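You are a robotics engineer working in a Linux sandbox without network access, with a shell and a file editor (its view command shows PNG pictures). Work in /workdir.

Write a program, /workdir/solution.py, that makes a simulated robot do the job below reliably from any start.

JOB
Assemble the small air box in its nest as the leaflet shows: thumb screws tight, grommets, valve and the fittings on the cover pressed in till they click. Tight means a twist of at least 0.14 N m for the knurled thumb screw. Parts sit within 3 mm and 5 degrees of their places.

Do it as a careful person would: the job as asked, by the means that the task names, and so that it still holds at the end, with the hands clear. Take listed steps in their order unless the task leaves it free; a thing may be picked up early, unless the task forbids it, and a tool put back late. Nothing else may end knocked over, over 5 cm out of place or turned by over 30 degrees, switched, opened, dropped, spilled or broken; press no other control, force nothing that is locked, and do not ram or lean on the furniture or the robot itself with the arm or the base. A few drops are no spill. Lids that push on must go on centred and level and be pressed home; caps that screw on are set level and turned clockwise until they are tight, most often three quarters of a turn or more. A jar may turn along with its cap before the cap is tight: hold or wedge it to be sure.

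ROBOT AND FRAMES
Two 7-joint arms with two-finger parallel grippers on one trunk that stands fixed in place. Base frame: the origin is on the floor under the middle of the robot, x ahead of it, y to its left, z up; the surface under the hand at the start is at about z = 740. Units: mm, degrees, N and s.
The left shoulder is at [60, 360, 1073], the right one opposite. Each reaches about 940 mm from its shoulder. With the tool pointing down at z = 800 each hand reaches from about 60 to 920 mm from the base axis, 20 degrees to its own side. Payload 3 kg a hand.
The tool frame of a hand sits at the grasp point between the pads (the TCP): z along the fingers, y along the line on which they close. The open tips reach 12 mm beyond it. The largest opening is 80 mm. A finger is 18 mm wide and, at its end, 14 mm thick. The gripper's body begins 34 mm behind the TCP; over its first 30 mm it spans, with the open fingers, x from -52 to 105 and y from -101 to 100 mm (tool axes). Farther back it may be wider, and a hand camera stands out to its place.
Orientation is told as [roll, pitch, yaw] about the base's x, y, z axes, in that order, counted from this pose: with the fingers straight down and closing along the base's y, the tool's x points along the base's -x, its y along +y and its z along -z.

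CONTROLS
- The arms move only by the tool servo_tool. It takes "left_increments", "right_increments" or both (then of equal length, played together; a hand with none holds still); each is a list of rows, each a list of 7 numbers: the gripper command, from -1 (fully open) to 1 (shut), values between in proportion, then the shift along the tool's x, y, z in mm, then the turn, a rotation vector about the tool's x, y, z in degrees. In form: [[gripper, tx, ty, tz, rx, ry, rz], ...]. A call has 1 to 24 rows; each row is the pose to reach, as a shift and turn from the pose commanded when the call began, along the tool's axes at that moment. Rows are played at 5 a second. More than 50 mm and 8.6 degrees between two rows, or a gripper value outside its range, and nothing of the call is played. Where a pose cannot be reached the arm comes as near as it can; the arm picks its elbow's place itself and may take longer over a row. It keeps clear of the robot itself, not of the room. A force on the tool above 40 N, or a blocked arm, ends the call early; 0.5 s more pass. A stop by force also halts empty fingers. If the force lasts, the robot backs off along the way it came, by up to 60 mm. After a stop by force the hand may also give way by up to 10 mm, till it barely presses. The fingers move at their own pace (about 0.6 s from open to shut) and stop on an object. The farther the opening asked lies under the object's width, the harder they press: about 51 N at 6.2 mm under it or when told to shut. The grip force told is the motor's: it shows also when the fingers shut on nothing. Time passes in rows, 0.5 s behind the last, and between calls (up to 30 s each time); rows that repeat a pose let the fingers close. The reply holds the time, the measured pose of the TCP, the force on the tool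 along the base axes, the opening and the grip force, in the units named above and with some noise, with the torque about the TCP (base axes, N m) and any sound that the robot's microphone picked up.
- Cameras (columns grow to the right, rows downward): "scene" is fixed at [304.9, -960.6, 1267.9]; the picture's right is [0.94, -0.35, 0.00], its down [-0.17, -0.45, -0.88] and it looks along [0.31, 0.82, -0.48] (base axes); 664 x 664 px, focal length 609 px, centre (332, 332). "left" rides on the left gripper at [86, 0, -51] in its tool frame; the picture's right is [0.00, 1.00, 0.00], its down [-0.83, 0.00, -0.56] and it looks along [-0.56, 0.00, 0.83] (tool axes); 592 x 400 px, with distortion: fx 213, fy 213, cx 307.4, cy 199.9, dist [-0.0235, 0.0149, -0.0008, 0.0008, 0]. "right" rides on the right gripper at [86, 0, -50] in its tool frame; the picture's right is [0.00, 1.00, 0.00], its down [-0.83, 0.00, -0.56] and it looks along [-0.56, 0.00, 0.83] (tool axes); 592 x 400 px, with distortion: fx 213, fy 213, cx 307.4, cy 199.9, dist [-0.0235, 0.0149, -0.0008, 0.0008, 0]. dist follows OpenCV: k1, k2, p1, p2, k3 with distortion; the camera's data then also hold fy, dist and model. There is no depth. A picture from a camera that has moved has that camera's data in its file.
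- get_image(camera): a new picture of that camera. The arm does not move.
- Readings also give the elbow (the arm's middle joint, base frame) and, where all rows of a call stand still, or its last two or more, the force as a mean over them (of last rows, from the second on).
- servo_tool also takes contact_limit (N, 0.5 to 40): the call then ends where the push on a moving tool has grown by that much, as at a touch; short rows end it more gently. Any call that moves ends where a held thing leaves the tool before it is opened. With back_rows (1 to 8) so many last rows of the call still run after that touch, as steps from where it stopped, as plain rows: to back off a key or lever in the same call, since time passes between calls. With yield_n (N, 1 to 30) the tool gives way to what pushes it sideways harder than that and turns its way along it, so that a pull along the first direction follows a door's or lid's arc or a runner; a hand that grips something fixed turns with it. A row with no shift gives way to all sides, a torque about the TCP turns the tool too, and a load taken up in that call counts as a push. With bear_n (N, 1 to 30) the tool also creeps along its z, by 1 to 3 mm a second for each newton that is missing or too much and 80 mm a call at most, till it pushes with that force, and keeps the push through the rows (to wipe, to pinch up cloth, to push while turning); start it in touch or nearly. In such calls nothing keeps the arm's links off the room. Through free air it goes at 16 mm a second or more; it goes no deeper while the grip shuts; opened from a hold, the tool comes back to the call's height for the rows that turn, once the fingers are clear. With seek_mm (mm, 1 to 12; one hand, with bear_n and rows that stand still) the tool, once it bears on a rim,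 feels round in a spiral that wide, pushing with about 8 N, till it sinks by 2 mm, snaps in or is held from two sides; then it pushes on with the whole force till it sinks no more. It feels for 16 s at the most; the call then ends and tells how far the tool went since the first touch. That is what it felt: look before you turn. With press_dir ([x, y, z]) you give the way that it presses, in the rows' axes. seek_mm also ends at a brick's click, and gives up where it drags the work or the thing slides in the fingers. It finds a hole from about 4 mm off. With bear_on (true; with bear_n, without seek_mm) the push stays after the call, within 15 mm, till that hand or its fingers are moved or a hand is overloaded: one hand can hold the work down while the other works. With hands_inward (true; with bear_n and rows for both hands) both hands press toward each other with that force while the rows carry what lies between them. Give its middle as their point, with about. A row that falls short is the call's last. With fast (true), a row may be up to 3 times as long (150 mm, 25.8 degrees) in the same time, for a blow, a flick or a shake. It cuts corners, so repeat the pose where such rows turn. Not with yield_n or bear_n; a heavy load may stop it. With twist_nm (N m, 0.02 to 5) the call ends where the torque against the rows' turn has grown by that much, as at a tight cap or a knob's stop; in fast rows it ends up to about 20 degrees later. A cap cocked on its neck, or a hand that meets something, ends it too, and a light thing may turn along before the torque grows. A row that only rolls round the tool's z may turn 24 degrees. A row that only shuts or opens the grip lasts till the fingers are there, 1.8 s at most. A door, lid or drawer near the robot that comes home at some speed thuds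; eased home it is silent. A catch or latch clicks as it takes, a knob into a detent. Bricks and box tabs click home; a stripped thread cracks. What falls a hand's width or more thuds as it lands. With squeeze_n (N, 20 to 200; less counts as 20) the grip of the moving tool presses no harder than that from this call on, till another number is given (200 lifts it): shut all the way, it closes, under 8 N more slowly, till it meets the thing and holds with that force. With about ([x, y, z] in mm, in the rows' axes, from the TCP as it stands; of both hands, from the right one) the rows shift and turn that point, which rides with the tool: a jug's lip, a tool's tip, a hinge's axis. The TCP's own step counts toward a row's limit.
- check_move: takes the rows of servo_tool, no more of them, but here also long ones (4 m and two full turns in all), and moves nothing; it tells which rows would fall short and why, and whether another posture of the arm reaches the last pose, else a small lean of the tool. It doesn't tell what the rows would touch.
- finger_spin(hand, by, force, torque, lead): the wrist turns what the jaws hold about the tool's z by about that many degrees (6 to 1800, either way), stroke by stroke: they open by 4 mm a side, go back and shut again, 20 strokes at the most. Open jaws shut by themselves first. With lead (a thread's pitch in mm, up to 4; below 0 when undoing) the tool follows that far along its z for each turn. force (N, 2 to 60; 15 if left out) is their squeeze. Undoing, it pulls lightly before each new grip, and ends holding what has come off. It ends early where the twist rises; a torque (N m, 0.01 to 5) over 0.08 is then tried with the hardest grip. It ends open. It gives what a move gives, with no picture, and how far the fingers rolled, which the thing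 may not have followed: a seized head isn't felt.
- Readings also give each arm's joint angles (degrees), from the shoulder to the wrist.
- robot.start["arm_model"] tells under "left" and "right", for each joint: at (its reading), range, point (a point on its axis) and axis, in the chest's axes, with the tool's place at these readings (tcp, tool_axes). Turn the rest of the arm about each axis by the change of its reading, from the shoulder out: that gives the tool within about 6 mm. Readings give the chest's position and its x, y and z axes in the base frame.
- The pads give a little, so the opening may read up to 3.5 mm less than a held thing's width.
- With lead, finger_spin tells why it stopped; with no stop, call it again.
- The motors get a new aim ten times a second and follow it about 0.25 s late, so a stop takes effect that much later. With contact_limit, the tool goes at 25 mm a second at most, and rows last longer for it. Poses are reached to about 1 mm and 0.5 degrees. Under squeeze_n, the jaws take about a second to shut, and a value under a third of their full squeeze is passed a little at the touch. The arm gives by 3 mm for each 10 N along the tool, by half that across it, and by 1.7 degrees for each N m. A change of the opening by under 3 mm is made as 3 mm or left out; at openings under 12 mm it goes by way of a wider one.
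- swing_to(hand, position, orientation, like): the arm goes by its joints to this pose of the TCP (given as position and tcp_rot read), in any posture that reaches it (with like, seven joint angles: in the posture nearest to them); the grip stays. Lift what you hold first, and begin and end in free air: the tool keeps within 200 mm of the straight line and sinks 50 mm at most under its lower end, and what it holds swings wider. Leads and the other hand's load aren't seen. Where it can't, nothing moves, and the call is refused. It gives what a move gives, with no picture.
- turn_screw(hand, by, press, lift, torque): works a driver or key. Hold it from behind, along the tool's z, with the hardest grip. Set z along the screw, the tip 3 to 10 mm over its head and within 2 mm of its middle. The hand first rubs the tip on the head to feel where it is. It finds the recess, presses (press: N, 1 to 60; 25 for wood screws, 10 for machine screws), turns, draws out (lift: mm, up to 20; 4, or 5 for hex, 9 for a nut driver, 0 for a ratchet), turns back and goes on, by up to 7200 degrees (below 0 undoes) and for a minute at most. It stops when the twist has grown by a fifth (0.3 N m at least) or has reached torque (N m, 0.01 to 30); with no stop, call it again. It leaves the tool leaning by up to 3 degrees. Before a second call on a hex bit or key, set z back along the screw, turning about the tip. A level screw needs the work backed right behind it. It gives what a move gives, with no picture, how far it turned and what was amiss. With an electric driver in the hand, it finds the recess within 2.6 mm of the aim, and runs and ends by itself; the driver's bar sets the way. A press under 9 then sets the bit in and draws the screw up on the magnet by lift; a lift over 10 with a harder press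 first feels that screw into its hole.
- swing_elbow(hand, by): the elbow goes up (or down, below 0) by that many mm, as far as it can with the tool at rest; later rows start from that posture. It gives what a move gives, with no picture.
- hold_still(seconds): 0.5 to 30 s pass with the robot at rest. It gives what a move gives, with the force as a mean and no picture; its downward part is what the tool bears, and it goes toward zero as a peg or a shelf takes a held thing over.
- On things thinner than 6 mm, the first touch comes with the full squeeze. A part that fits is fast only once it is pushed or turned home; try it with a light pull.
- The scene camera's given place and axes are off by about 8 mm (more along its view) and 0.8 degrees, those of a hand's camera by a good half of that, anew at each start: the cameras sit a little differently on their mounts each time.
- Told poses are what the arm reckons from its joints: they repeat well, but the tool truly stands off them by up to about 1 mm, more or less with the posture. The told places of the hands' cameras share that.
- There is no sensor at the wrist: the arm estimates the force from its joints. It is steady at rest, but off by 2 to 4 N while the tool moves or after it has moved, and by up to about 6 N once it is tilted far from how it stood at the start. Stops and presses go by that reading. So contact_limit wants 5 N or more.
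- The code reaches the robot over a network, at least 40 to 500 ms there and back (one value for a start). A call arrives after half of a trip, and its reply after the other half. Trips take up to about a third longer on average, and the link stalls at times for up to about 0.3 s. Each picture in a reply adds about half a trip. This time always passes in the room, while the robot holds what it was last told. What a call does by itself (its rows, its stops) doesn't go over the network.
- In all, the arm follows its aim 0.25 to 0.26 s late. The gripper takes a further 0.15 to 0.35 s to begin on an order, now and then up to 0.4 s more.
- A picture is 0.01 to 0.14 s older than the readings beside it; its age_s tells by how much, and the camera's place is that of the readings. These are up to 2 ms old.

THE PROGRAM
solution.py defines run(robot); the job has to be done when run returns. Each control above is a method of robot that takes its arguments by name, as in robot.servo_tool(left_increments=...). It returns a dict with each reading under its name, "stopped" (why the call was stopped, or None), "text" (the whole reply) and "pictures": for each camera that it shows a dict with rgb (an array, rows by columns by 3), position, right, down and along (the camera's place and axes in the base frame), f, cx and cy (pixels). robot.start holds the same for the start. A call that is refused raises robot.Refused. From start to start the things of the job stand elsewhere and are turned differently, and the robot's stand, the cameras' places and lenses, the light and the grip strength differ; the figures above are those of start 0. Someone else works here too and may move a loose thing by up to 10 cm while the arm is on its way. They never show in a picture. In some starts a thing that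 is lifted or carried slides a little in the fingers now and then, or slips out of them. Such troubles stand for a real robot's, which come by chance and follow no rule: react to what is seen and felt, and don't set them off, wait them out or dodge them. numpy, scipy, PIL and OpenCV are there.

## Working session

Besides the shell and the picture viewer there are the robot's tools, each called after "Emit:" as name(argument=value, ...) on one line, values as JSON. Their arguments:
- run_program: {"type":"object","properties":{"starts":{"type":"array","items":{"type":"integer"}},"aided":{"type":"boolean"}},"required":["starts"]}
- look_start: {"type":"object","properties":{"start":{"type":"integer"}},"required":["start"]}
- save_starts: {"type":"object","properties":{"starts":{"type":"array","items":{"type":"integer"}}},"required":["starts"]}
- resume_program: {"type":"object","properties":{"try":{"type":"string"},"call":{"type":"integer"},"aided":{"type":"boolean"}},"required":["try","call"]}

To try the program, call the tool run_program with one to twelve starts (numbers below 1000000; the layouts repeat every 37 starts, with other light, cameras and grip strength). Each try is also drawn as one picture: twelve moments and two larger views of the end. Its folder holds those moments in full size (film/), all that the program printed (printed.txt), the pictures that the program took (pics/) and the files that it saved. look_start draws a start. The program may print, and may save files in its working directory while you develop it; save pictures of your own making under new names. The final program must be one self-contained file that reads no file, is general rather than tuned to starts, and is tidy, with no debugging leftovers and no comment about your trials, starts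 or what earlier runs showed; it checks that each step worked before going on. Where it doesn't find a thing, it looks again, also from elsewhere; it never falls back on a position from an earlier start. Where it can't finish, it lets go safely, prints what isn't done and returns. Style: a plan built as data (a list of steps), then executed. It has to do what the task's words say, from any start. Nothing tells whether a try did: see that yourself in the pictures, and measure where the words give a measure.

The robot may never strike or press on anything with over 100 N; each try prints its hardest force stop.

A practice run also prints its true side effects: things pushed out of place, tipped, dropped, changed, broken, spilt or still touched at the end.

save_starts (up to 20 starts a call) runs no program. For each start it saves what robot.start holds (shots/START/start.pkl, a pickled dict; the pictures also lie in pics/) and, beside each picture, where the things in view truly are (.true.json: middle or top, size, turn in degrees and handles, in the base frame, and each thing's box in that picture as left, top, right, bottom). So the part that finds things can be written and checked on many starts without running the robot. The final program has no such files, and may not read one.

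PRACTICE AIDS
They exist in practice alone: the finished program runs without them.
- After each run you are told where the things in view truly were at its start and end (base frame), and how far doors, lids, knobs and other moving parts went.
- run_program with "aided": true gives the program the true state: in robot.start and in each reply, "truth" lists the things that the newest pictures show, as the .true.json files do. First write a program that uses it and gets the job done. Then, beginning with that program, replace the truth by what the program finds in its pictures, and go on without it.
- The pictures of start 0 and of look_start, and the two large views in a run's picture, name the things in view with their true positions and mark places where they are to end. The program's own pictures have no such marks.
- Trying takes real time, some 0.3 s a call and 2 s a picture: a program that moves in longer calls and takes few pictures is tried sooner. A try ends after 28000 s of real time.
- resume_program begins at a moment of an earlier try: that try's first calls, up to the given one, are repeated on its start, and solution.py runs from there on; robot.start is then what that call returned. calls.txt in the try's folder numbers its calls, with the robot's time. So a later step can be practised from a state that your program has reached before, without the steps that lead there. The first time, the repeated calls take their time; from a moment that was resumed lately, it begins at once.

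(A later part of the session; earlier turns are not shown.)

```bash
cd /workdir && cat src/60_plan.py src/65_bench.py
```

```text
# ------------------------------------------------------------ planning grasps

@dataclass(frozen=True)
class Grip:
    """Two faces of a part: their middle, the part's axis that joins them, their distance and half their length."""
    middle: tuple
    axis: str
    width: float
    half: float
    price: float = 0.0


@dataclass(frozen=True)
class Handling:
    """How a kind of part is gripped and set down."""
    grips: tuple
    symmetry: int = 24      # how many turns about its axis look alike
    rests: tuple = (0, 90)  # the tilts at which it may be set down on the table
    rights: float = 8       # how far off such a tilt it may be let go
    squeeze: float = 30
    squash: float = 0       # for soft parts: the share of their width to which the jaws close
    large: bool = False
    holes: tuple = ()       # where its underside comes to lie when it is stood in a hole of the trays
    rolls: tuple = (0,)     # by how much the jaws may be askew as they close, so that the part tips into line


def waist(z0, z1, width, price=0.0):
    return Grip((0, 0, (z0 + z1) / 2), "y", width, (z1 - z0) / 2, price)


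def ends(height, half):
    return Grip((0, 0, height / 2), "z", height, half, 0.8)


HANDLING = {
    "grommet": Handling((waist(10.1, 18, 21.6), waist(0, 10, 13, 0.8), ends(18, 6)), rests=(0, 90, 180), rights=16, squash=0.7),
    "bush": Handling((waist(17.1, 25, 13.4), waist(2, 14, 7.2, 0.8), ends(25, 3.5)), rests=(80,), rights=16),
    "valve": Handling((waist(8, 18, 15.5), waist(0, 8, 9.2, 0.8), ends(18, 4.5)), rests=(0, 90, 180), squash=0.76),
    "baffle": Handling((Grip((0, 0, 18), "x", 11.8, 4), *(Grip((0, s * 32, 16), "x", 2.5, 5, 1.5) for s in SIGNS),
                        *(Grip((s * 4.6, 0, 18), "y", 39.4, 4, 2) for s in SIGNS)),
                       2, (0,), 0, holes=((231.8, 137.1, 2),), rolls=(0, -9, 9, -18, 18, -27, 27)),
    "grid": Handling((waist(1, 9, 10.7), *(Grip((s * 42, 0, 5), "y", 10.7, 4, 1.5) for s in SIGNS),
                      *(Grip((0, s * 53.8, 4.6), "y", 3.5, 4, 4) for s in SIGNS),
                      *(Grip((s * 27.9, t * 18, 4.5), "x", 2.5, 3.5, 4) for s in SIGNS for t in SIGNS)),
                     2, (0,), 0, 40, large=True),
    "filter": Handling((waist(23.5, 36, 10.5),), 2, (0,), 0, 40, large=True),
    "cover": Handling((Grip((*TUBE, 48), "x", 44, 9),), 1, (0,), 0, 50, large=True),
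    "screw": Handling((waist(32.6, 43, 21.3), waist(16.5, 27, 11, 0.8), ends(43, 2.4)), rests=(75,), rights=16, squeeze=40),
    "bung": Handling((waist(11, 21, 15.7), waist(0, 7, 10.5, 0.8), ends(21, 5)), rests=(0, 98, 180)),
    "elbow": Handling((waist(13, 27, 15.7), Grip((9, 0, 21.9), "x", 33.7, 5), ends(30.5, 5)), 1, (90,), squeeze=40,
                      holes=((254, 185, 4.3), (-24, 142.3, 11.3), (-120, 142.3, 11.3))),
    "sensor": Handling((waist(11.1, 24.1, 18.1), Grip((7, 0, 18.8), "x", 40, 4.3), ends(24.1, 4.3)), 1, (0, 90), squeeze=40),
    "straightener": Handling((waist(14, 26, 11.9), waist(0, 13.5, 39.2, 0.8)), rests=(0,)),
    "cap": Handling((waist(12.8, 26.2, 41.3), waist(2, 12, 55.1, 1.5)), rests=(0,)),
}
OPENINGS = ((14, 0), (8, 0.4), (4.5, 1.5))      # how much wider than the part the jaws may open, and at what price

@functools.cache
def grasps_of(kind):
    """The ways to grip a part: tool poses in its frame, widths, and prices for how poorly the pads lie on it."""
    handling, found = HANDLING[kind], []
    for grip in handling.grips:
        closing, boxes = {"x": turn(Z, 90), "y": np.eye(3), "z": turn(X, 90)}[grip.axis], finger_boxes(grip.width + 1)
        skin = SHAPES[kind].skin - grip.middle
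        skin = skin[(abs(skin @ closing[:, 1]) > grip.width / 2) & (np.linalg.norm(skin, axis=1) < 65)]
        leans = np.arange(-180, 180, 15 if grip.price else 7.5)
        leans = leans[abs(leans) < (5 if grip.axis == "z" and handling.symmetry > 2 else 50 if handling.large else 181)]
        flips = (0, 180) if handling.symmetry == 1 or grip.axis == "z" else (0,)
        offsets = (0, -2.5, 2.5, -5, 5) + (-7.5, 7.5) * (kind == "baffle")
        for flip, lean, x, z in itertools.product(flips, leans, offsets, (5.5, 7.5, 9.5, 11.5)):
            R = closing @ turn(Z, flip) @ turn(Y, lean) @ DOWN
            line = np.linspace(-grip.half, grip.half, 21)[:, None] * (closing[:, 2] @ R) + (x, 0, z)
            on_pad = np.mean((abs(line[:, 0]) < 9) & (line[:, 2] < TIP))
            points = (skin @ R + (x, 0, z))[:, None]
            if on_pad * grip.half > 1.6 and not np.all((points > boxes[:, 0] - 0.3) & (points < boxes[:, 1] + 0.3), -1).any():
                found.append((frame(grip.middle - R @ (x, 0, z), R), grip.width,
                              grip.price + 3 * (1 - on_pad) ** 2 + 0.2 * (x / 5) ** 2 + 0.02 * z))
    return tuple(map(np.array, zip(*found)))


@dataclass(eq=False)
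class Site:
    """Where a part is, or is to go, and for each arm and grasp the price, pose and opening with which it is held there."""
    thing: Thing
    grasps: tuple
    prices: np.ndarray
    tools: np.ndarray
    openings: np.ndarray
    pinched: bool = False   # the hold is not on two faces, so the part may turn in it
    seat: object = None     # the seat that it is in, if it is in one


def stance_prices(tools, room, sore):
    """For each arm, the price of tool poses: for leaning, for being near its limits, and for having failed before."""
    lean, roll = angle(tools[:, :3, 2], -Z), angle(tools[:, :3, 1], Z) - 90
    failed = sum(np.all(abs(tools - tool)[:, :3] < (0.3, 0.3, 0.3, 20), (1, 2)) for tool in sore)
    return np.where(room > 0, 0.6 * (lean / 45) ** 2 + (roll / 22) ** 2 + 3 * failed + 1.5 * (1 - room / 15).clip(0) ** 2, np.inf)


def site(thing, arms, relief, sore=(), choice=None, slack=0, price=0.0, rolls=(0,)):
    """Works out a site for a choice of grasps, or for all. The hand may lean off a grasp by up to the slack, and roll."""
    choice = choice or grasps_of(thing.kind)
    (grasps, widths, _), symmetry, pose = choice, HANDLING[thing.kind].symmetry, thing.pose
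    if symmetry > 2:
        level = (Y if abs(tilt(pose) - 90) > 82 else np.cross(Z, pose[:3, 2])) @ pose[:3, :3]
        pose = pose @ flat(0, 0, 0, np.degrees(np.arctan2(-level[0], level[1])))
    held = (pose @ frame(R=turn(Z, np.arange(symmetry) * 360 / symmetry)))[:, None] @ grasps
    k, held, relief = np.nonzero(held[..., 2, 2] < 0)[1], held[held[..., 2, 2] < 0], relief.near(thing.middle, [thing])
    found = Site(thing, choice, np.full((len(arms), len(grasps)), np.inf), np.zeros((len(arms), len(grasps), 4, 4)),
                 np.zeros((len(arms), len(grasps))))
    for off, roll in itertools.product(range(-slack, slack + 1, 8), rolls):
        tools = held @ twisted(np.eye(4), turn(Y, off) @ turn(X, roll), 8 * Z)
        i = np.flatnonzero((angle(tools[:, :3, 2], -Z) < 84) & (abs(angle(tools[:, :3, 1], Z) - 90) < 40))
        i = i[relief.spare(tools[i], BODY[::11], 0) > 0]
        room = np.array([arm.chain.solve(tools[i])[1] for arm in arms])
        i, room = i[room.max(0) > 0], room[:, room.max(0) > 0]
        tools, fingers, openings = tools[i], np.full(len(i), np.inf), np.zeros(len(i))
        body = price + abs(off) / 11 + abs(roll) / 11 + relief.crowding(tools, BODY, BODY_GRADES)
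        for width, (wider, extra) in itertools.product(set(widths), OPENINGS):
            j, opening = np.flatnonzero((widths[k[i]] == width) & (body < np.inf) & (fingers > extra)), max(width + wider, 12)
            tried = extra + relief.crowding(tools[j], finger_points(opening), FINGER_GRADES)
            j, tried = j[tried < fingers[j]], tried[tried < fingers[j]]
            fingers[j], openings[j] = tried, opening
        for a, prices in enumerate(body + fingers + stance_prices(tools, room, sore)):
            j = np.argsort(prices)
            j = j[np.unique(k[i][j], return_index=True)[1]]
            j = j[prices[j] < found.prices[a, k[i][j]]]
            found.prices[a, k[i][j]], found.tools[a, k[i][j]], found.openings[a, k[i][j]] = prices[j], tools[j], openings[j]
    return found


def pad_contacts(points):
    """For sets of points in the tool frame: their least and greatest y between the pads, and a price for a poor hold."""
    x, y, z = np.moveaxis(points, -1, 0)
    inside, ends, centres, price = np.minimum(9 - abs(x), np.minimum(TIP - z, z + 6)), [], [], 0
    for sign in (-1, 1):
        outer, pad, core = (np.where(inside > margin, sign * y, -99) for margin in (-1.2, 0, 1.8))
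        weights = np.exp((pad - pad.max(1, keepdims=True)) / 0.6)
        ends.append(sign * pad.max(1))
        centres.append(np.c_[np.sum(weights * x, 1), np.sum(weights * z, 1)] / weights.sum(1, keepdims=True))
        slope, depth = (outer.max(1) - core.max(1)) / 3, np.max(inside * (weights > 0.25), 1)
        price += 4 * slope ** 2 + 0.1 * (6.5 - depth).clip(0) ** 2
    width = ends[1] - ends[0]
    askew = np.linalg.norm(centres[1] - centres[0], axis=1) / np.maximum(width, 1)
    return *ends, np.minimum(price + 5 * askew ** 2, 60) + 3 * (6.5 - width).clip(0, 9)


def pinch(thing, arms, bare, sore, random):
    """A site for a part in a tight spot, with one hold: the best that a random search over the hand's poses finds."""
    def crowding(relief, poses, points, grades):
        prices = relief.crowding(poses, points, grades)
        prices[prices == np.inf] = 14 - relief.spare(poses[prices == np.inf], points[::3], grades[-1][0]).clip(-30, 0) / 2
        return prices

    def jaws(relief, tools, openings, grades):
        return np.max([crowding(relief, shifted(T, openings[:, None] / 2 * T[:, :3, 1]), finger, grades)
                       for T in (tools, tools @ flat(0, 0, 0, 180))], 0)

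    def rate(genes):
        """A gene: yaw, lean and roll, a point near the fingertips, how far off centre the part is, and the play."""
        R = turn(Z, genes[:, 0]) @ turn(Y, genes[:, 1]) @ turn(X, genes[:, 2]) @ DOWN
        tcp = genes[:, 3:6] - 8 * R[:, :, 2]
        low, high, hold = pad_contacts((skin - tcp[:, None].astype("f4")) @ R.astype("f4"))
        tools = frame(tcp + ((low + high) / 2 + genes[:, 6])[:, None] * R[:, :, 1], R)
        widths, play = (high - low).clip(0), genes[:, 7].clip(3, 14)
        openings = (widths + play + 2 * abs(genes[:, 6])).clip(12, 80)
        prices = hold + 0.3 * abs(genes[:, 6]) + 1.5 * ((14 - play) / 9.5) ** 3 + crowding(relief, tools, BODY, BODY_GRADES) \
            + jaws(relief, tools, openings, FINGER_GRADES) + 0.5 * jaws(bare, tools, widths, FINGER_GRADES[2:])
        room = np.array([arm.chain.solve(tools)[1] for arm in arms])
        return prices + stance_prices(tools, room.clip(0.01), sore) + (room <= 0) * (14 - room / 5), tools, widths, openings

    skin, finger = thing.skin.astype("f4"), finger_points(0)[finger_points(0)[:, 1] >= 0]
    bare, relief = bare.near(thing.middle), bare.near(thing.middle, [thing])
    genes = np.c_[random.uniform((0, -45, -35), (360, 70, 35), (3000, 3)), random.choice(skin, 3000), np.tile((0, 6), (3000, 1))]
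    prices = np.concatenate([rate(batch)[0].min(0) for batch in np.split(genes, 6)])
    for count in np.geomspace(250, 8, 24).astype(int):      # each of the best goes on to the best of its offspring
        genes, prices = genes[np.argsort(prices)[:count]], np.sort(prices)[:count]
        scales = random.choice((0.25, 0.6, 1.5), (500 // count, count, 1)) * (8, 6, 5, 1.8, 1.8, 1.8, 0.5, 2)
        brood = genes + scales * random.normal(size=scales.shape)
        tried = np.vstack([prices, rate(brood.reshape(-1, 8))[0].min(0).reshape(-1, count)])
        genes, prices = np.vstack([genes[None], brood])[tried.argmin(0), np.arange(count)], tried.min(0)
    best = genes[[np.argmin(prices)]]
    prices, tools, widths, openings = rate(best)
    grasps = inverse(thing.pose) @ tools @ frame(-best[0, 6] * Y)
    return Site(thing, (grasps, widths, np.zeros(1)), np.where(prices < 14, prices, np.inf),
                np.array([tools] * len(arms)), np.array([openings] * len(arms)), True)


@dataclass(eq=False)
class Move:
    """A part carried from one site to another with one grasp."""
    start: Site
    end: Site

    def __post_init__(self):
        prices = self.start.prices + self.end.prices + self.start.grasps[2]
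        self.arm, k = np.unravel_index(np.argmin(prices), prices.shape)
        self.price, self.grasp, self.width = prices[self.arm, k], self.start.grasps[0][k], self.start.grasps[1][k]
        self.effort = self.start.prices[self.arm, k] + self.start.grasps[2][k]
        self.take, self.opening, self.give = self.start.tools[self.arm, k], self.start.openings[self.arm, k], self.end.tools[self.arm, k]


def free_spots(kind, arms, relief, box, count=3):
    """Places on the table with much room around them, in easy reach of both arms if there are such."""
    points = lattice(box, [TABLE], 20).reshape(-1, 3).astype(float)
    room = np.sum([relief.at(points, within) == TABLE for within in range(20, 141, 20)], 0) * 20.0
    reach = np.array([arm.chain.solve(frame(points + 20 * Z, DOWN))[1] for arm in arms]).clip(-20, 20)
    worth = np.where(room > SHAPES[kind].radius + 10, room + 2 * reach.sum(0), -np.inf)
    for _ in range(count):
        if worth.max() > -np.inf:
            yield points[np.argmax(worth)]
            worth[np.linalg.norm(points - points[np.argmax(worth)], axis=1) < 110] = -np.inf


def resting(kind, spot, as_it_is=None):
    """The poses in which a part may be set down on a spot, with prices. It may also be let go as it is turned, a little above."""
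    shape, handling = SHAPES[kind], HANDLING[kind]
    ways = [(turn(X, side * lean), 0) for lean in handling.rests for side in SIGNS[:1 + (handling.symmetry == 1 and lean > 0)]]
    for lying, drop in ways + [(as_it_is, drop) for drop in (1, 6, 12) if as_it_is is not None]:
        for yaw in [0] if handling.symmetry > 2 and abs(lying[2, 2]) > 0.9999 else range(0, 360, 30):
            R = turn(Z, yaw) @ lying
            pose = frame(spot - R @ shape.middle * (1, 1, 0) + Z * (drop - np.min(shape.skin @ R[2])), R)
            yield Thing(kind, shape, pose), 2 * bool(drop) + drop / 3


def cheapest_way(starts, ends, stops=(), toll=2.0):
    """The cheapest chain of moves from one of the starts to one of the ends, by way of stops at a toll each.
    A stop is a pair of sites: for setting the part down, and for taking it up again."""
    def price(way):
        return sum(move.price + toll for move in way)

    ways, found = {start: [] for start in starts}, []
    for _ in range(3):
        found += [way + [Move(here, end)] for here, way in ways.items() for end in ends]
        ways = {up: min((way + [Move(here, down)] for here, way in ways.items()), key=price) for down, up in stops}
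    return min((way for way in found if price(way) < np.inf), key=price, default=None)

# ------------------------------------------------------------------ the bench

OPTICS = np.array([(0, 1, 0), (-0.83, 0, -0.56), (-0.56, 0, 0.83)])     # a hand camera's right, down and along
SIGHT = turn(Y, -20) @ Z        # the middle of what it sees beyond the fingers
HAND = np.vstack([BODY[::3], finger_points(80)[::9], finger_points(12)[::9]])
HEADROOM = 66                   # an empty hand travels this far over the table at least, clear of anything not yet seen
LOW = 24                        # a load travels this far over the bare table
ROUNDABOUTS = ([], [(-215, -135)], [(215, -135)], [(-215, -135), (150, -135)], [(215, -135), (-150, -135)],
               [(-215, 65)], [(215, 65)], [(0, -150)])      # points by way of which it may go, in the housing's frame
FIXED = ("housing", "nest", *SCENERY)


def viewpoint(eye, yaw, lean):
    R = turn(Z, yaw) @ turn(Y, lean) @ DOWN
    return frame(eye - R @ CAMERA, R)


class Bench:
    """What is known of the things on the bench, and the means to get about among them and to look at them."""

    def __init__(self, robot, wanted):
        self.wanted, self.heard = wanted, set()
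        self.arms = [Arm(robot, side, self.heard) for side in ("left", "right")]
        self.things, self.fitted, self.refuted, self.last_seen = [], {}, [], {}
        self.obscure = set()        # kinds of which the whole bench has shown no clear one

    @property
    def whole(self):
        x, y = self.the("housing").pose[:2, 3]
        return x - 290, x + 380, y - 590, y + 500

    def around(self, point, reach):
        """The part of the table within reach of a point."""
        x, y = self.the("housing").pose[:2, 3]
        return max(point[0] - reach, x - 348), min(point[0] + reach, x + 430), max(point[1] - reach, y - 735), min(point[1] + reach, y + 735)

    def the(self, kind):
        return next(t for t in self.things if t.kind == kind)

    def loose(self, kind=None):
        return [t for t in self.things if t.kind not in FIXED and t not in self.fitted.values() and kind in (None, t.kind)]

    def missing(self, kind):
        return self.wanted[kind] - sum(t.kind == kind for t in self.things)

    def beside(self, thing):
        return [t for t in self.things if t is not thing and np.linalg.norm(t.middle - thing.middle) < t.shape.radius + thing.shape.radius + 50]

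    def relief(self, *without):
        return Relief(t for t in self.things if t not in without)

    def nearer_arm(self, point):
        return self.arms[int(point[1] < self.the("housing").pose[1, 3])]

    def other(self, arm):
        return self.arms[arm is self.arms[0]]

    @staticmethod
    def clear(poses, points, relief):
        lowest = np.min(poses[:, 2, :3] @ points.T, 1) + poses[:, 2, 3]
        return (relief.spare(poses, points, 24) > 12) & (lowest > TABLE + HEADROOM)

    def high_ways(self, arm, goal, points, relief):
        """Ways from over the hand to over a goal at one height, the lowest first."""
        detour = frame((450, (arm.pose[1, 3] + goal[1, 3]) / 2, 0), DOWN)
        for via, height in itertools.product(([], [detour]), np.arange(TABLE + HEADROOM, 1100, 15)):
            corners = [raised(T, max(height - T[2, 3], 0)) for T in (arm.pose, *via, goal)]
            poses = np.array(corners[:1] + [T for pair in itertools.pairwise(corners) for T in arm.chain.sweep(*pair)])
            if self.clear(poses, points, relief).all():
                yield poses

    def low_ways(self, arm, goal, points, relief):
        """Slow ways that keep close over the bench, those first on which a load has least far to fall."""
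        ways = []
        for via in ROUNDABOUTS:
            via = [place(self.the("housing").pose, (*point, 50)) for point in via]
            poses = np.array([arm.pose] + arm.chain.sweep(arm.pose, goal, via, 20))
            over_table, rows = Relief().spare(poses, points, 0), np.arange(len(poses))
            needed = poses[:, 2, 3] + np.maximum(12 - relief.spare(poses, points, 24), LOW - over_table)
            needed[[0, -1]] = np.maximum(needed, poses[:, 2, 3])[[0, -1]]
            lifts = np.max(needed - 14 * abs(rows - rows[:, None]), 1) - poses[:, 2, 3]
            ways.append((np.sum((over_table + lifts) ** 2), shifted(poses, lifts[:, None] * Z)))
        return [poses for _, poses in sorted(ways, key=lambda way: way[0])]

    def go(self, arm, goal, opening=None):
        """Up, across and down."""
        least = min(arm.chain.solve(arm.pose[None])[1][0], 0) - 2
        room = arm, goal, np.vstack([HAND, arm.held.skin[::5]]) if arm.held else HAND, self.relief()
        for poses in itertools.chain(self.low_ways(*room) if arm.held else (), self.high_ways(*room)):
            if arm.chain.solve(poses)[1][1:].min() > least:
                if poses[0, 2, 3] > arm.pose[2, 3] + 0.1:
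                    arm.move(poses[0])
                arm.raise_elbow()
                down = [poses[-1], *between(poses[-1], goal, 30)] if poses[-1, 2, 3] > goal[2, 3] + 0.1 else []
                return arm.follow([*poses[1:], *down], opening)
        raise Setback(f"no way for the {arm.side} hand")

    def park(self, arm):
        if not arm.parked:
            self.go(arm, arm.home, 80)
            if abs(arm.joints[2]) > 45:
                arm.unwind()

    def travel(self, arm, goal, opening=None):
        """One arm works at a time: the other makes way first. An arm whose shoulder has wound up goes by way of home."""
        self.park(self.other(arm))
        if abs(arm.joints[2]) > 110 and not arm.held:
            self.park(arm)
        self.go(arm, goal, opening)

    def look_round(self, arm, points, distances, count, relief):
        """So many pictures that show the points well and from different sides."""
        cells = np.unique(np.round((points - points.mean(0))[:, :2] / (0.45 * distances[0])), axis=0, return_inverse=True)[1].ravel()
        aims = np.array([points[cells == k].mean(0) for k in range(cells.max() + 1)])
        R = (turn(Z, np.arange(0, 360, 30))[:, None] @ turn(Y, np.array([-25, -8, 10])) @ DOWN).reshape(-1, 3, 3)
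        tools = np.concatenate([frame(aims[:, None] - R @ (CAMERA + d * SIGHT), R).reshape(-1, 4, 4) for d in distances])
        tools = tools[(arm.chain.solve(tools)[1] > 8) & self.clear(tools, HAND, self.relief())]
        postures, points = arm.chain.solve(np.concatenate([tools, [arm.pose]]))[0], points.astype("f4")
        rays = points - (tools[:, None, :3, :3] @ CAMERA + tools[:, None, :3, 3]).astype("f4")
        right, down, along = np.moveaxis(rays @ (tools[:, :3, :3] @ OPTICS.T).astype("f4"), -1, 0)
        shown = (abs(right) < 1.05 * along) & (down > -0.8 * along) & (down < 0.22 * along)
        for share in (0.03, 0.06, 0.1, 0.15, 0.21, 0.28, 0.4):
            shown &= relief.at(points - share * rays) < points[:, 2] - share * rays[..., 2]
        worth, rays = shown * np.minimum(distances[0] / np.linalg.norm(rays, axis=-1), 1) ** 2, unit(rays)
        gains, chosen = worth / (1 + abs(postures[:-1] - postures[-1]).max(1, keepdims=True) / 500).astype("f4"), []
        while len(chosen) < count and gains.any():
            chosen.append(np.argmax(gains.sum(1)))
            gains *= 1 - worth[chosen[-1]] * (0.3 + 0.7 * np.sum(rays * rays[chosen[-1]], -1).clip(0) ** 6)
            gains[chosen[-1]] = 0
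        views, here = [], -1
        while chosen:
            here = min(chosen, key=lambda c: max(gap(arm.pose, tools[c])[0] / 5, *abs(postures[c] - postures[here])))
            chosen.remove(here)
            with contextlib.suppress(Setback):
                self.travel(arm, tools[here], 80)
                views.append(arm.look())
        return views

    def look_over(self, box, distance, count, arms):
        """Pictures of a region, each arm taking the part on its side."""
        relief, points = self.relief(), lattice(box, [8], distance / 6).reshape(-1, 3).astype(float)
        points = points[Relief(t for t in self.things if t.kind in SCENERY).at(points, 10) == TABLE]
        points[:, 2] += relief.at(points)
        shares = [points[[len(arms) == 1 or self.nearer_arm(p) is arm for p in points]] for arm in arms]
        return [view for arm, share in zip(arms, shares) if len(share)
                for view in self.look_round(arm, share, (distance, 1.3 * distance), round(count * len(share) / len(points)), relief)]

    def survey(self):
        """Finds the nest, corrects the cameras on it, and finds the parts."""
        views = []
        for arm, ys in ((self.arms[1], (-140, 30)), (self.arms[0], (300, 120)), (self.arms[1], (-330, -60))):
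            for x, y in ((470, ys[0]), (600, ys[0]), (600, ys[1]), (470, ys[1])):
                self.travel(arm, viewpoint((x, y, TABLE + 220), 0, 15), 80)
                views.append(arm.look())
            station = find_station(views)
            if station[1].score > LIKELY:
                break
        else:
            raise Setback("the housing is not to be seen")
        self.things = station + [Thing("room", SHAPES["room"], station[0].pose)] \
            + [Thing("leaflet", SHAPES["leaflet"], station[0].pose @ flat(x, 230, 0)) for x in (-28, 28)]
        views += self.look_over(self.whole, 225, 40, self.arms[::-1])
        calibrate(station, views_by(station[1], views))
        self.the("room").pose, leaflet = station[0].pose, find_leaflet(views, station[0].pose)
        if leaflet.score > LIKELY:      # or else all the space in which it may stand is kept clear of
            self.things[3:] = [leaflet]
        self.take_stock(views, self.whole)

    def take_stock(self, views, box, first=None):
        """Forgets the loose things that pictures of a region don't bear out, and looks in them for those that are missing."""
        for thing in self.loose():
            inside = np.all((box[::2] < thing.middle[:2] - 10) & (thing.middle[:2] + 10 < box[1::2]))
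            if inside and self.measured(thing, views).score < (LIKELY if thing.kind in LARGE else CLEAR):
                self.forget(thing)
        for kind in (k for k in LARGE if k in self.wanted and self.missing(k)):
            thing = find_large(kind, views, self.things)
            if thing and thing.score > LIKELY:
                self.things.append(thing)
        wanted = {k: self.missing(k) for k in sorted(SMALL, key=lambda k: k != first)}
        self.things += find_small(wanted, views, self.things, box, self.refuted)

    def measured(self, thing, views):
        """A loose thing as new pictures show it."""
        others = self.beside(thing)
        views = nearest_views(thing, views, 5, others)
        if thing.kind in LARGE:
            return fit(thing, views, others, (9, 6, 4, 3, 2, 1.5))
        relief = self.relief(thing)
        again = judged(fit(thing, views, others), views, others, relief)
        return max(at_rest(again, views, others, relief), best_near(thing.kind, thing.skin.mean(0), views, others, relief),
                   key=lambda t: t.score)

    def forget(self, thing):
        self.things.remove(thing)
        self.last_seen[thing.kind] = thing.middle

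    def refute(self, thing):
        self.forget(thing)
        self.refuted.append(thing)

    def examine(self, arm, thing):
        """Has a close look at a loose thing, and at what stands beside it. False if that doesn't bear it out."""
        distances = np.array((150, 190, 240) if thing.shape.radius > 50 else (125, 155, 195, 250))
        seen, views, least = thing, [], LIKELY if thing.kind in self.obscure or thing.kind in LARGE else CLEAR
        for count, farther in ((3, 0), (4, 12)):
            views += self.look_round(arm, seen.skin[::len(seen.skin) // 30], distances + farther, count, self.relief(thing))
            seen = self.measured(thing, views)
            if not 0.27 < seen.score < 0.46:
                break
        for other in set(self.beside(thing)) & set(self.loose()):
            other.pose = self.sighted(other, views).pose
        if seen.score < least:
            self.refute(thing)
            return False
        thing.pose, thing.score = seen.pose, seen.score
        return True

    def sighted(self, thing, views):
        """A thing whose pose is known well, as the hand sees it from where it is now."""
        seen = fit(thing, views, self.beside(thing), (4, 3, 2, 1.5), NEARLY, thing)
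        return seen if seen.score > LIKELY and gap(seen.pose, thing.pose)[0] < 4 else thing

    def search(self, kind):
        """Looks for a part, first where one was last seen and then all over the bench. Pauses after each patch."""
        origin = self.the("housing").middle
        last = self.last_seen.get(kind, origin)
        patches = [origin + (x, y, 0) for x in (-200, 30, 260) for y in range(-520, 521, 260)]
        for middle in [last] * (kind in self.last_seen) + sorted(patches, key=lambda p: np.linalg.norm(p - last)):
            box = self.around(middle, 150)
            self.take_stock(self.look_over(box, 175, 8, [self.nearer_arm(middle)]), box, kind)
            yield
```

```bash
cd /workdir && cat src/70_job.py
```

```text
# -------------------------------------------------------------------- the job

@dataclass(frozen=True, eq=False)
class Seat:
    """Where a part goes, in the frame of its base. Heights count from there."""
    kind: str
    base: str
    pose: np.ndarray
    entry: float            # the height at which the part meets the rim of its place
    let_go: float           # the height at which the jaws may open
    push: float = 0         # the force with which it is pushed home
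    rest: float = 0         # for parts that click in: the height at which they lie before that

    def lines_up(self, other):
        return self.base == other.base and np.allclose(self.pose[:2, 3], other.pose[:2, 3])


def ring(radius, *angles):
    return [radius * turn(Z, a + b) @ X for a in angles for b in (0, 180)]


SCREW_HEAD = 21.3
# The offsets from its aim at which a part is tried in its place, in rounds with a new look before each.
PECKS = ([0 * X] + ring(1.1, 0, 60, 120), [0 * X] + ring(1.9, 30, 90, 150), ring(0.7, 90) + ring(2.2, 0, 60, 120))


class Job(Bench):
    """Picks parts up and fits them."""

    def __init__(self, robot, wanted):
        super().__init__(robot, wanted)
        self.done, self.pressed, self.tries, self.random = set(), set(), Counter(), np.random.default_rng(0)
        self.sore, self.faults = [], Counter()      # tool poses that have failed, and how often each seat or thing has

    def seated(self, seat, above=0.0):
        return Thing(seat.kind, SHAPES[seat.kind], raised(self.the(seat.base).pose @ seat.pose, above))

    def target(self, seat, arms, choice=None):
        end = site(self.seated(seat, seat.let_go), arms, self.relief(), self.sore, choice)
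        end.seat = seat
        return end

    def table_sites(self, kind, arms, choice=None, as_it_is=None):
        """Sites on the bare table where a part can be set down."""
        (x, y), relief = self.the("housing").pose[:2, 3], self.relief()
        wide, count = (600, 4) if HANDLING[kind].large else (450, 2)
        return [site(thing, arms, relief, self.sore, choice, HANDLING[kind].rights, price)
                for spot in free_spots(kind, self.arms, relief, (x - 200, x + 100, y - wide, y + wide), count)
                for thing, price in resting(kind, spot, as_it_is)]

    def stops(self, kind):
        """Pairs of sites for setting a part down and taking it up again: on the table, or in a free hole of the trays."""
        relief = self.relief()
        stops = [(down, site(down.thing, self.arms, relief, self.sore)) for down in self.table_sites(kind, self.arms)]
        for hole, yaw in itertools.product(HANDLING[kind].holes, range(0, 360, 30)):
            seat = Seat(kind, "nest", flat(*hole, yaw), 8, 2)
            thing = self.seated(seat)
            if relief.at(thing.middle, 26) < thing.pose[2, 3] + seat.entry + 3 and not self.the("nest").shape.blocks(
                    place(seat.pose, thing.shape.skin), 1).any():
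                stop = site(thing, self.arms, relief, self.sore)
                stop.seat = seat
                stops.append((stop, stop))
        return stops

    def way(self, thing, seat, toll=2.0):
        """The moves that take a part to its seat. Without a seat, or from a tight spot, the one that takes it into the open."""
        rolls = HANDLING[thing.kind].rolls if thing.pose[2, 3] < TABLE + 1.2 and tilt(thing.pose) < 8 else (0,)
        start, lying = [site(thing, self.arms, self.relief(), self.sore, rolls=rolls)], thing.pose[:3, :3]
        ends = [self.target(seat, self.arms)] if seat else self.table_sites(thing.kind, self.arms)
        way = cheapest_way(start, ends)
        if seat and not (way and way[0].price < 3 + toll):
            way = cheapest_way(start, ends, self.stops(thing.kind), toll)
        if tilt(thing.pose) > 150 and thing.kind in ("bush", "screw"):      # it stands on its head, and is let go so that it topples
            lying = turn(X, 118)
            way = way or cheapest_way(start, self.table_sites(thing.kind, self.arms, None, lying))
        effort = way[0].effort if way else np.inf
        if effort > 5.5 and thing.shape.radius < 50:
            tight = pinch(thing, self.arms, self.relief(thing), self.sore, self.random)
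            if tight.prices.min() + 2.5 < effort:
                return cheapest_way([tight], self.table_sites(thing.kind, self.arms, tight.grasps, lying)) or way
        return way

    def choose(self, seat):
        """The part that is easiest to take to a seat, and an arm for it."""
        def price(move):
            thing = move.start.thing
            return min(move.price, move.start.prices.min() + 6, 99) - 3 * thing.score + 5 * self.caged(thing)

        relief, end = self.relief(), self.target(seat, self.arms)
        move = min((Move(site(thing, self.arms, relief, self.sore), end) for thing in self.loose(seat.kind)), key=price)
        return move.start.thing, self.arms[move.arm] if move.price < np.inf else self.nearer_arm(move.start.thing.middle)

    def find(self, seat):
        """The part for a seat, seen from close by. One in doubt is taken only if the whole bench shows no better."""
        for _ in range(2):
            for _ in itertools.chain([None], self.search(seat.kind)):
                while self.loose(seat.kind):
                    thing, arm = self.choose(seat)
                    if self.examine(arm, thing) and not self.uncage(thing):
                        return thing
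            self.refuted.clear()
            self.obscure.add(seat.kind)
        raise DeadEnd(f"no {seat.kind} is to be seen")

    def grip(self, arm, kind, width):
        """Closes the jaws on a part, on a hard one by stages so as not to jolt it. False if it isn't about that wide."""
        handling = HANDLING[kind]
        for opening in () if handling.squash else (width + 3.2, width - 0.2):
            if 12 < opening < arm.asked - 3:
                arm.jaws(opening, squeeze_n=handling.squeeze)
        for _ in range(1 + bool(handling.squash)):
            arm.jaws(handling.squash * width, squeeze_n=handling.squeeze)
        return arm.grip_force > 3.5 and arm.opening < width + 2.5 and (handling.squash or arm.opening > width - 4.5)

    def take(self, move):
        """Grips a part and lifts it."""
        arm, thing = self.arms[move.arm], move.start.thing
        self.travel(arm, raised(move.take, 35), move.opening)
        seen = fit(thing, [arm.look()], self.beside(thing), (5, 3, 2, 1.5), SLIDING, thing)
        self.sore.append(move.take)
        if seen.score < 0.15:
            self.faults[thing] += 1
            if self.faults[thing] > 1:
                self.refute(thing)
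            raise Setback(f"the {thing.kind} is not where it was")
        tool = shifted(move.take, 0.75 * (seen.middle - thing.middle))
        arm.settle(raised(tool, 28))
        if arm.feel(tool) > 2:
            raise Setback(f"the hand met something on its way to the {thing.kind}")
        as_planned = self.grip(arm, thing.kind, move.width)
        if not (as_planned or move.start.pinched and arm.opening > 3 and arm.grip_force > 3.5):
            arm.jaws(move.opening)
            raise Setback(f"the jaws did not close on the {thing.kind} as planned")
        self.things.remove(thing)
        arm.held = thing.at(shifted(inverse(move.grasp), (tool - arm.pose)[2, 3] * arm.pose[2, :3]))
        arm.width, arm.gripped = move.width if as_planned else arm.opening + 1, arm.opening
        self.heard -= CLICKS
        arm.move(raised(arm.pose, 35), speed=70)
        self.check_load(arm, arm.look())
        self.sore.pop()
        return arm

    def check_load(self, arm, view):
        """Measures how the held part lies between the jaws."""
        held = arm.held
        slides = [held.pose] + [shifted(held.pose, d * way) for d in (-3, 3, 7) for way in (Z, -arm.pose[2, :3])] \
            + [twisted(held.pose, turn(Y, a), 7 * Z) for a in (-14, 14)]
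        squashes = [1] + [(arm.opening + 1) / arm.width] * bool(8 < arm.opening < arm.width - 2.5)
        fits = [fit(held.at(T), [view.from_tool(squash)], (), (4, 3, 2, 1.5), IN_JAWS, held.at(T))
                for T in slides for squash in squashes]
        best = max(fits, key=lambda t: t.score * (1.2 if t in fits[:len(squashes)] else 1))
        if not arm.holding or arm.gripped < 3 and best.score < 0.2:
            raise Lost(f"the {held.kind} is not in the hand")
        arm.held = best if best.score > 0.2 else held

    @staticmethod
    def grasp(arm):
        """The choice of grasps of a loaded hand: the one it has, and dearer ones close to it for borderline cases."""
        near = [np.eye(4)] + [twisted(frame(-1.2 * Z), turn(Y, lean), 8 * Z) for lean in (0, -4, 4)]
        return inverse(arm.held.pose) @ near, np.full(4, arm.width), np.array([0, 12, 13, 13])

    def release(self, arm, opening):
        thing, arm.held = arm.held.at(arm.pose @ arm.held.pose), None
        self.things.append(thing)
        arm.jaws(opening)
        arm.move(raised(arm.pose, 25), speed=70)
        return thing

    def set_down(self, arm, end=None):
        """Sets the held part on the table: at a planned site if that will do, else at the easiest."""
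        kind, choice = arm.held.kind, self.grasp(arm)
        sites = [site(end.thing, [arm], self.relief(), self.sore, choice, HANDLING[kind].rights)] if end else []
        if not sites or sites[0].prices.min() > 8:
            sites += self.table_sites(kind, [arm], choice, (arm.pose @ arm.held.pose)[:3, :3])
        best = min((Move(s, s) for s in sites), key=lambda move: move.price, default=None)
        if not best or best.price == np.inf:
            raise Setback(f"there is no place for the {kind}")
        self.sore.append(best.give)
        self.travel(arm, raised(best.give, 14))
        arm.feel(raised(best.give, -2))
        self.sore.pop()
        return self.release(arm, best.opening)

    def insert(self, arm, seat, base=None):
        """Puts the held part into its place and lets it go. The base is looked at from there, unless it is given."""
        known, hover, hidden = self.the(seat.base), seat.entry + 14, bool(base)
        target = self.target(seat, [arm], self.grasp(arm))
        move = Move(target, target)
        if move.price == np.inf:
            raise Setback(f"the {seat.kind} can't be fitted with this grasp")
        base, home = base or known, inverse(known.pose) @ raised(move.give, -seat.let_go) @ inverse(move.grasp)
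        shallow = seat.rest > seat.entry - 4        # its height doesn't tell whether it is in: that has to be felt for

        def tool(above, aside=0 * X):
            return shifted(base.pose @ home @ inverse(arm.held.pose), above * Z + turn(Z, heading(move.give)) @ aside)

        def high():
            return arm.pose[2, 3] - tool(0)[2, 3]

        def sinks(**options):
            touch = high()
            arm.bear(18, 4, **options)
            return high() < min(touch - 1.5, seat.entry + 1)

        def goes_in(aside):
            arm.settle(tool(high(), aside))
            arm.feel(tool(seat.let_go - 1.5, aside), 6 if seat.kind in LARGE else 11)
            if high() < min(seat.let_go + 2, seat.entry - 2) or shallow and (sinks() or sinks(seek_mm=3)):
                if seat.kind == "screw":        # it draws the cover into line with the housing
                    off = ((self.the("housing").pose - known.pose) @ seat.pose)[:3, 3] * (1, 1, 0)
                    arm.settle(shifted(tool(high(), aside), off))
                    known.pose = shifted(known.pose, off)
                return True
            arm.move(raised(arm.pose, max(seat.entry + 3 - high(), 3)))
            return False

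        self.travel(arm, tool(hover))
        for pecks in PECKS:
            for _ in range(3):
                view = arm.look()
                self.check_load(arm, view)
                base = base if hidden else self.sighted(known, [view])
                miss = gap(arm.pose, tool(hover))
                arm.settle(tool(hover))
                if miss[0] < 1.5 and miss[1] < 2:
                    break
            arm.feel(tool(seat.entry + 3))
            if any(map(goes_in, [0 * X] if shallow else pecks)) and not (seat.kind == "screw" and self.has_slid(arm)):
                return self.release(arm, move.opening)
            arm.move(raised(arm.pose, hover - high()), speed=70)
        self.sore.append(tool(seat.let_go))
        raise Setback(f"the {seat.kind} does not go in")

    def has_slid(self, arm):
        """Whether the held part has given way between the jaws."""
        before = arm.held
        self.check_load(arm, arm.look())
        moved = gap(before.pose, arm.held.pose)[0] > 3.5 or angle(before.pose[:3, 2], arm.held.pose[:3, 2]) > 8
        return moved and arm.held.score > 0.35

    def locate(self, thing, seat):
        """Looks how a part lies on its base. False if it is off its seat."""
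        arm = next((arm for arm in self.arms if not arm.parked), self.nearer_arm(thing.middle))
        views = self.look_round(arm, thing.skin[::len(thing.skin) // 30], (140, 180, 230), 3, self.relief(thing))
        base, seen = self.the(seat.base), fit(thing, views, self.beside(thing))
        if seen.score < 0.2:
            raise Setback(f"the {thing.kind} is not in its place")
        thing.pose = base.pose @ inverse(self.sighted(base, views).pose) @ seen.pose
        if not self.lies_in(thing, seat):
            return False
        thing.pose = flat(*thing.pose[:2, 3], self.seated(seat).pose[2, 3], heading(thing.pose))
        return True

    def locate_base(self, seat):
        self.locate(*next((thing, its) for its, thing in self.fitted.items() if its.kind == seat.base))

    def lies_in(self, thing, seat):
        """Whether a part lies in a seat, if not yet pressed home."""
        symmetry, offset = HANDLING[seat.kind].symmetry, inverse(self.seated(seat).pose) @ thing.pose
        offset[2, 3] -= np.clip(offset[2, 3], 0, seat.rest)
        distance, turned = min((gap(flat(0, 0, 0, k * 360 / symmetry), offset) for k in range(symmetry)), key=lambda g: g[1])
        return distance < 2 and (tilt(offset) < 8 if symmetry > 2 else turned < (1.5 if thing.shape.radius > 50 else 4))

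    def set_aside(self, thing):
        if self.examine(self.nearer_arm(thing.middle), thing):
            self.carry(thing, None)

    def riders(self, thing):
        """The small loose parts that lie within a thing's outline."""
        outline = cv2.convexHull(thing.skin[:, :2].astype("f4"))
        return [t for t in self.loose() if t.kind in SMALL and max(cv2.pointPolygonTest(outline, tuple(p[:2]), True) for p in t.skin[::5]) > 1]

    def caged(self, thing):
        """Whether a part lies low in a cell of the grid, where the fingers can hardly get at it."""
        return tilt(thing.pose) > 15 and thing.skin[:, 2].min() < TABLE + 4 and any(thing in self.riders(t) for t in self.loose("grid"))

    def uncage(self, thing):
        """Frees a caged part by lifting the grid away. False if it isn't caged, or if that can't be done."""
        if not self.caged(thing) or self.faults["grid"] > 2 or not self.way(self.the("grid"), None):
            return False
        self.faults["grid"] += 1
        grid = self.the("grid")
        for rider in self.riders(grid):
            if not self.caged(rider):
                self.set_aside(rider)
        self.set_aside(grid)
        return True

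    def clear_off(self, thing):
        for rider in self.riders(thing):
            self.set_aside(rider)

    def make_room(self, thing):
        """Sets aside the nearest loose thing that may be in the way of the hand."""
        def distance(other):
            return np.linalg.norm(other.skin - thing.middle, axis=1).min()

        for other in sorted((t for t in self.loose() if t is not thing and distance(t) < 110), key=distance):
            if self.way(other, None):
                return self.set_aside(other)

    def carry(self, thing, seat):
        """Takes a part to its seat, by way of the table if one grasp won't do, and gives it as it lies then."""
        for toll in range(2, 14, 2):
            way = self.way(thing, seat, toll)
            if not way:
                if seat:
                    self.make_room(thing)
                raise Setback(f"there was no way to grip the {thing.kind}")
            arm, end = self.arms[way[0].arm], way[0].end
            if seat and end.seat is seat:
                base = None
                if seat.kind in LARGE:      # it will hide its base, so that is looked at first
                    self.travel(arm, raised(way[0].give, 60), 80)
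                    base = self.sighted(self.the(seat.base), [arm.look()])
                return self.insert(self.take(way[0]), seat, base)
            thing = self.insert(self.take(way[0]), end.seat) if end.seat else self.set_down(self.take(way[0]), end)
            if not self.examine(self.arms[way[len(way) > 1].arm], thing) and seat:
                raise Setback(f"the {thing.kind} is not where it was set down")
            if not seat:
                return thing
        raise Setback(f"the {thing.kind} does not come to lie as needed")

    def fit_part(self, seat):
        """Finds a part and puts it in its place. One that lies there already is left, unless that has been tried."""
        thing = next((t for t in self.loose(seat.kind) if self.faults[seat] < 2 and self.lies_in(t, seat)), None)
        if not thing:
            self.clear_off(self.seated(seat))
            thing = self.find(seat)
            if thing.kind in LARGE:
                self.clear_off(thing)
            thing = self.carry(thing, seat)
        if thing.shape.radius > 50 and not self.locate(thing, seat):        # the others are checked in later steps
            raise Setback(f"the {seat.kind} does not lie true")
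        self.fitted[seat] = thing

    def unfit(self, arm, seat, why):
        """Takes note that a part is not in its place after all, and that the one under it has to be checked."""
        self.faults[seat] += 1
        self.pressed.discard(seat)
        self.done -= {step for step in self.done if step.seat is seat
                      or step.action is Job.press and step.seat.lines_up(seat)}
        self.examine(arm, self.fitted.pop(seat))
        return Setback(why)

    def inspect(self, seat):
        """Looks whether a part is still in its seat."""
        thing, relief = self.fitted[seat], self.relief(self.fitted[seat])
        arm, top = self.nearer_arm(thing.middle), thing.skin[thing.skin[:, 2] > thing.skin[:, 2].max() - 7]
        views = self.look_round(arm, top[::len(top) // 30], (125, 155, 195), 2, relief)
        seen = judged(fit(thing, views, self.beside(thing), (4, 3, 2, 1.5), LEVEL), views, self.beside(thing), relief)
        if seen.score < 0.12 or gap(seen.pose, thing.pose)[0] > 4:
            raise self.unfit(arm, seat, f"the {seat.kind} has left its place")

    def stance(self, tools, opening, thing):
        """The best arm and the best of some tool poses for working on a thing; no pose if there is no room."""
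        relief, prices = self.relief(thing), []
        for arm in self.arms:
            postures, room = arm.chain.solve(np.concatenate([tools, [arm.pose]]))
            prices.append(abs(postures[:-1] - postures[-1]).max(1) / 300 + 3 * (arm is not self.nearer_arm(thing.middle))
                          + np.where(room[:-1] > 0, 5 * (1 - room[:-1] / 40).clip(0) ** 2, np.inf))
        prices += relief.crowding(tools, BODY, BODY_GRADES) + relief.crowding(tools, finger_points(opening), FINGER_GRADES) \
            + angle(tools[:, :3, 2], -Z) / 4
        arm, k = np.unravel_index(np.argmin(prices), prices.shape)
        return self.arms[arm], tools[k] if prices[arm, k] < np.inf else None

    def press(self, seat):
        """Pushes a part home with the shut fingertips, harder and harder till it has clicked. A grommet may bear its bush."""
        upper = next((other for other in self.fitted if other.kind == "bush" and other.lines_up(seat)), seat)
        thing, home = self.fitted[upper], self.seated(upper)
        top = place(home.pose, (0, 0, thing.shape.skin[:, 2].max()))
        arm, tool = self.stance(fingertips(top, (0, -12, 12, -24, 24)), 0, thing)
        if tool is None or self.relief(thing).at(top) > top[2]:     # it was pressed before, and has since been built over
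            return
        self.travel(arm, raised(tool, seat.entry + 5), 0)
        high = arm.feel(raised(tool, -4)) - 4
        if -3 < high < seat.rest + 3:
            arm.bear(seat.push, 8)
            for pace in (1, 2.5, 4.5) if upper.rest else ():
                if not (self.heard & CLICKS or seat.rest > 3 and seat in self.pressed) or arm.pose[2, 3] - tool[2, 3] > 3:
                    arm.bear(15)
                    arm.play([raised(arm.pose, -depth) for depth in np.arange(pace, 16, pace)])
                    arm.bear(8)
            high = arm.pose[2, 3] - tool[2, 3]
        arm.move(raised(tool, 25), speed=70)
        leeway = 3.5 if seat.rest and self.heard & CLICKS else 2.4
        self.heard -= CLICKS
        if abs(high) > leeway:
            raise self.unfit(arm, upper, f"the {upper.kind} does not sit as deep as it should")
        thing.pose = home.pose
        self.pressed.add(seat)

    def grip_screw(self, screw):
        """Closes the jaws on the head of a screw. Gives the arm, and whether they have it."""
        arm, head = self.stance(fingertips(place(screw.pose, (0, 0, 43.5 - TIP)), [0]), 32, screw)
        if head is None:
            raise Setback("there is no room for the hand at a screw")
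        self.travel(arm, raised(head, 25), 32)
        nest = self.the("nest")     # aiming by the nest, the jaws draw the box to the middle of its play
        head = shifted(head, 0.7 * (place(self.sighted(nest, [arm.look()]).pose @ inverse(nest.pose), screw.middle) - screw.middle) * (1, 1, 0))
        arm.settle(raised(head, 18))
        if arm.feel(head) < 3:
            arm.settle(head)
            if self.grip(arm, "screw", SCREW_HEAD):
                return arm, True
        arm.jaws(32)
        return arm, False

    def start_screw(self, seat):
        """Spins a screw half way in, so that the cover can still give to the others."""
        screw = self.fitted[seat]
        screw.pose = raised(self.the("housing").pose @ COVER.pose @ seat.pose, -0.5)
        arm, gripped = self.grip_screw(screw)
        if not gripped:
            raise self.unfit(arm, seat, "a screw does not stand in its hole")
        roll = arm.joints[6]
        arm.spin(900)
        arm.jaws(32)
        arm.roll_to(roll)
        screw.pose = raised(screw.pose, -2)

    def tighten(self, seat):
        """Spins a screw down onto the cover, and gives it a last turn with the hardest grip."""
        screw = self.fitted[seat]
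        arm, gripped = self.grip_screw(screw)
        roll = arm.joints[6]
        if not (gripped and any(arm.spin(1800) for _ in range(4))):
            arm.jaws(32)
            arm.roll_to(roll)
            raise Setback("a screw does not draw down")
        screw.pose[2, 3] = self.seated(seat, -5.5).pose[2, 3]
        for _ in range(6):
            arm.jaws(32)
            arm.roll_to(roll)
            self.grip(arm, "screw", SCREW_HEAD)
            arm.jaws(0, squeeze_n=200)
            arm.play([arm.pose @ flat(0, 0, 0, a) for a in range(3, 46, 3)], twist_nm=0.3)
            if "torque" in arm.trouble:
                arm.play([arm.pose @ flat(0, 0, 0, a) for a in range(3, 19, 3)])
                return arm.jaws(32)
        arm.jaws(32)
        raise Setback("a screw does not get tight")

    def hands_clear(self):
        for arm in self.arms:
            self.park(arm)

    def lay_down(self, arm):
        """Gets rid of a load: on a free spot if it can, else where the hand is."""
        for _ in range(3):
            try:
                arm.play(between(arm.pose, raised(arm.pose, 20), 14))
                self.check_load(arm, arm.look())
                return self.set_down(arm)
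            except Setback as setback:
                if isinstance(setback, Lost) or not arm.held:
                    return
        arm.feel(raised(arm.pose, TABLE - arm.pose[2, 3]))
        self.release(arm, arm.opening + 12)

    def recover(self):
        """After a setback: hands up, and what they hold back on the table. What they have lost is looked for at once."""
        for arm in self.arms:
            load = arm.held
            if load:
                self.lay_down(arm)
            if arm.pose[2, 3] < TABLE + 160:
                arm.play(between(arm.pose, raised(arm.pose, 30), 14))
            if arm.held:
                self.last_seen[load.kind], arm.held = place(arm.pose, load.middle), None
                self.refuted.clear()
                next(self.search(load.kind))

    def review(self):
        """Looks over the whole bench again."""
        self.take_stock(self.look_over(self.whole, 225, 40, self.arms), self.whole)
```

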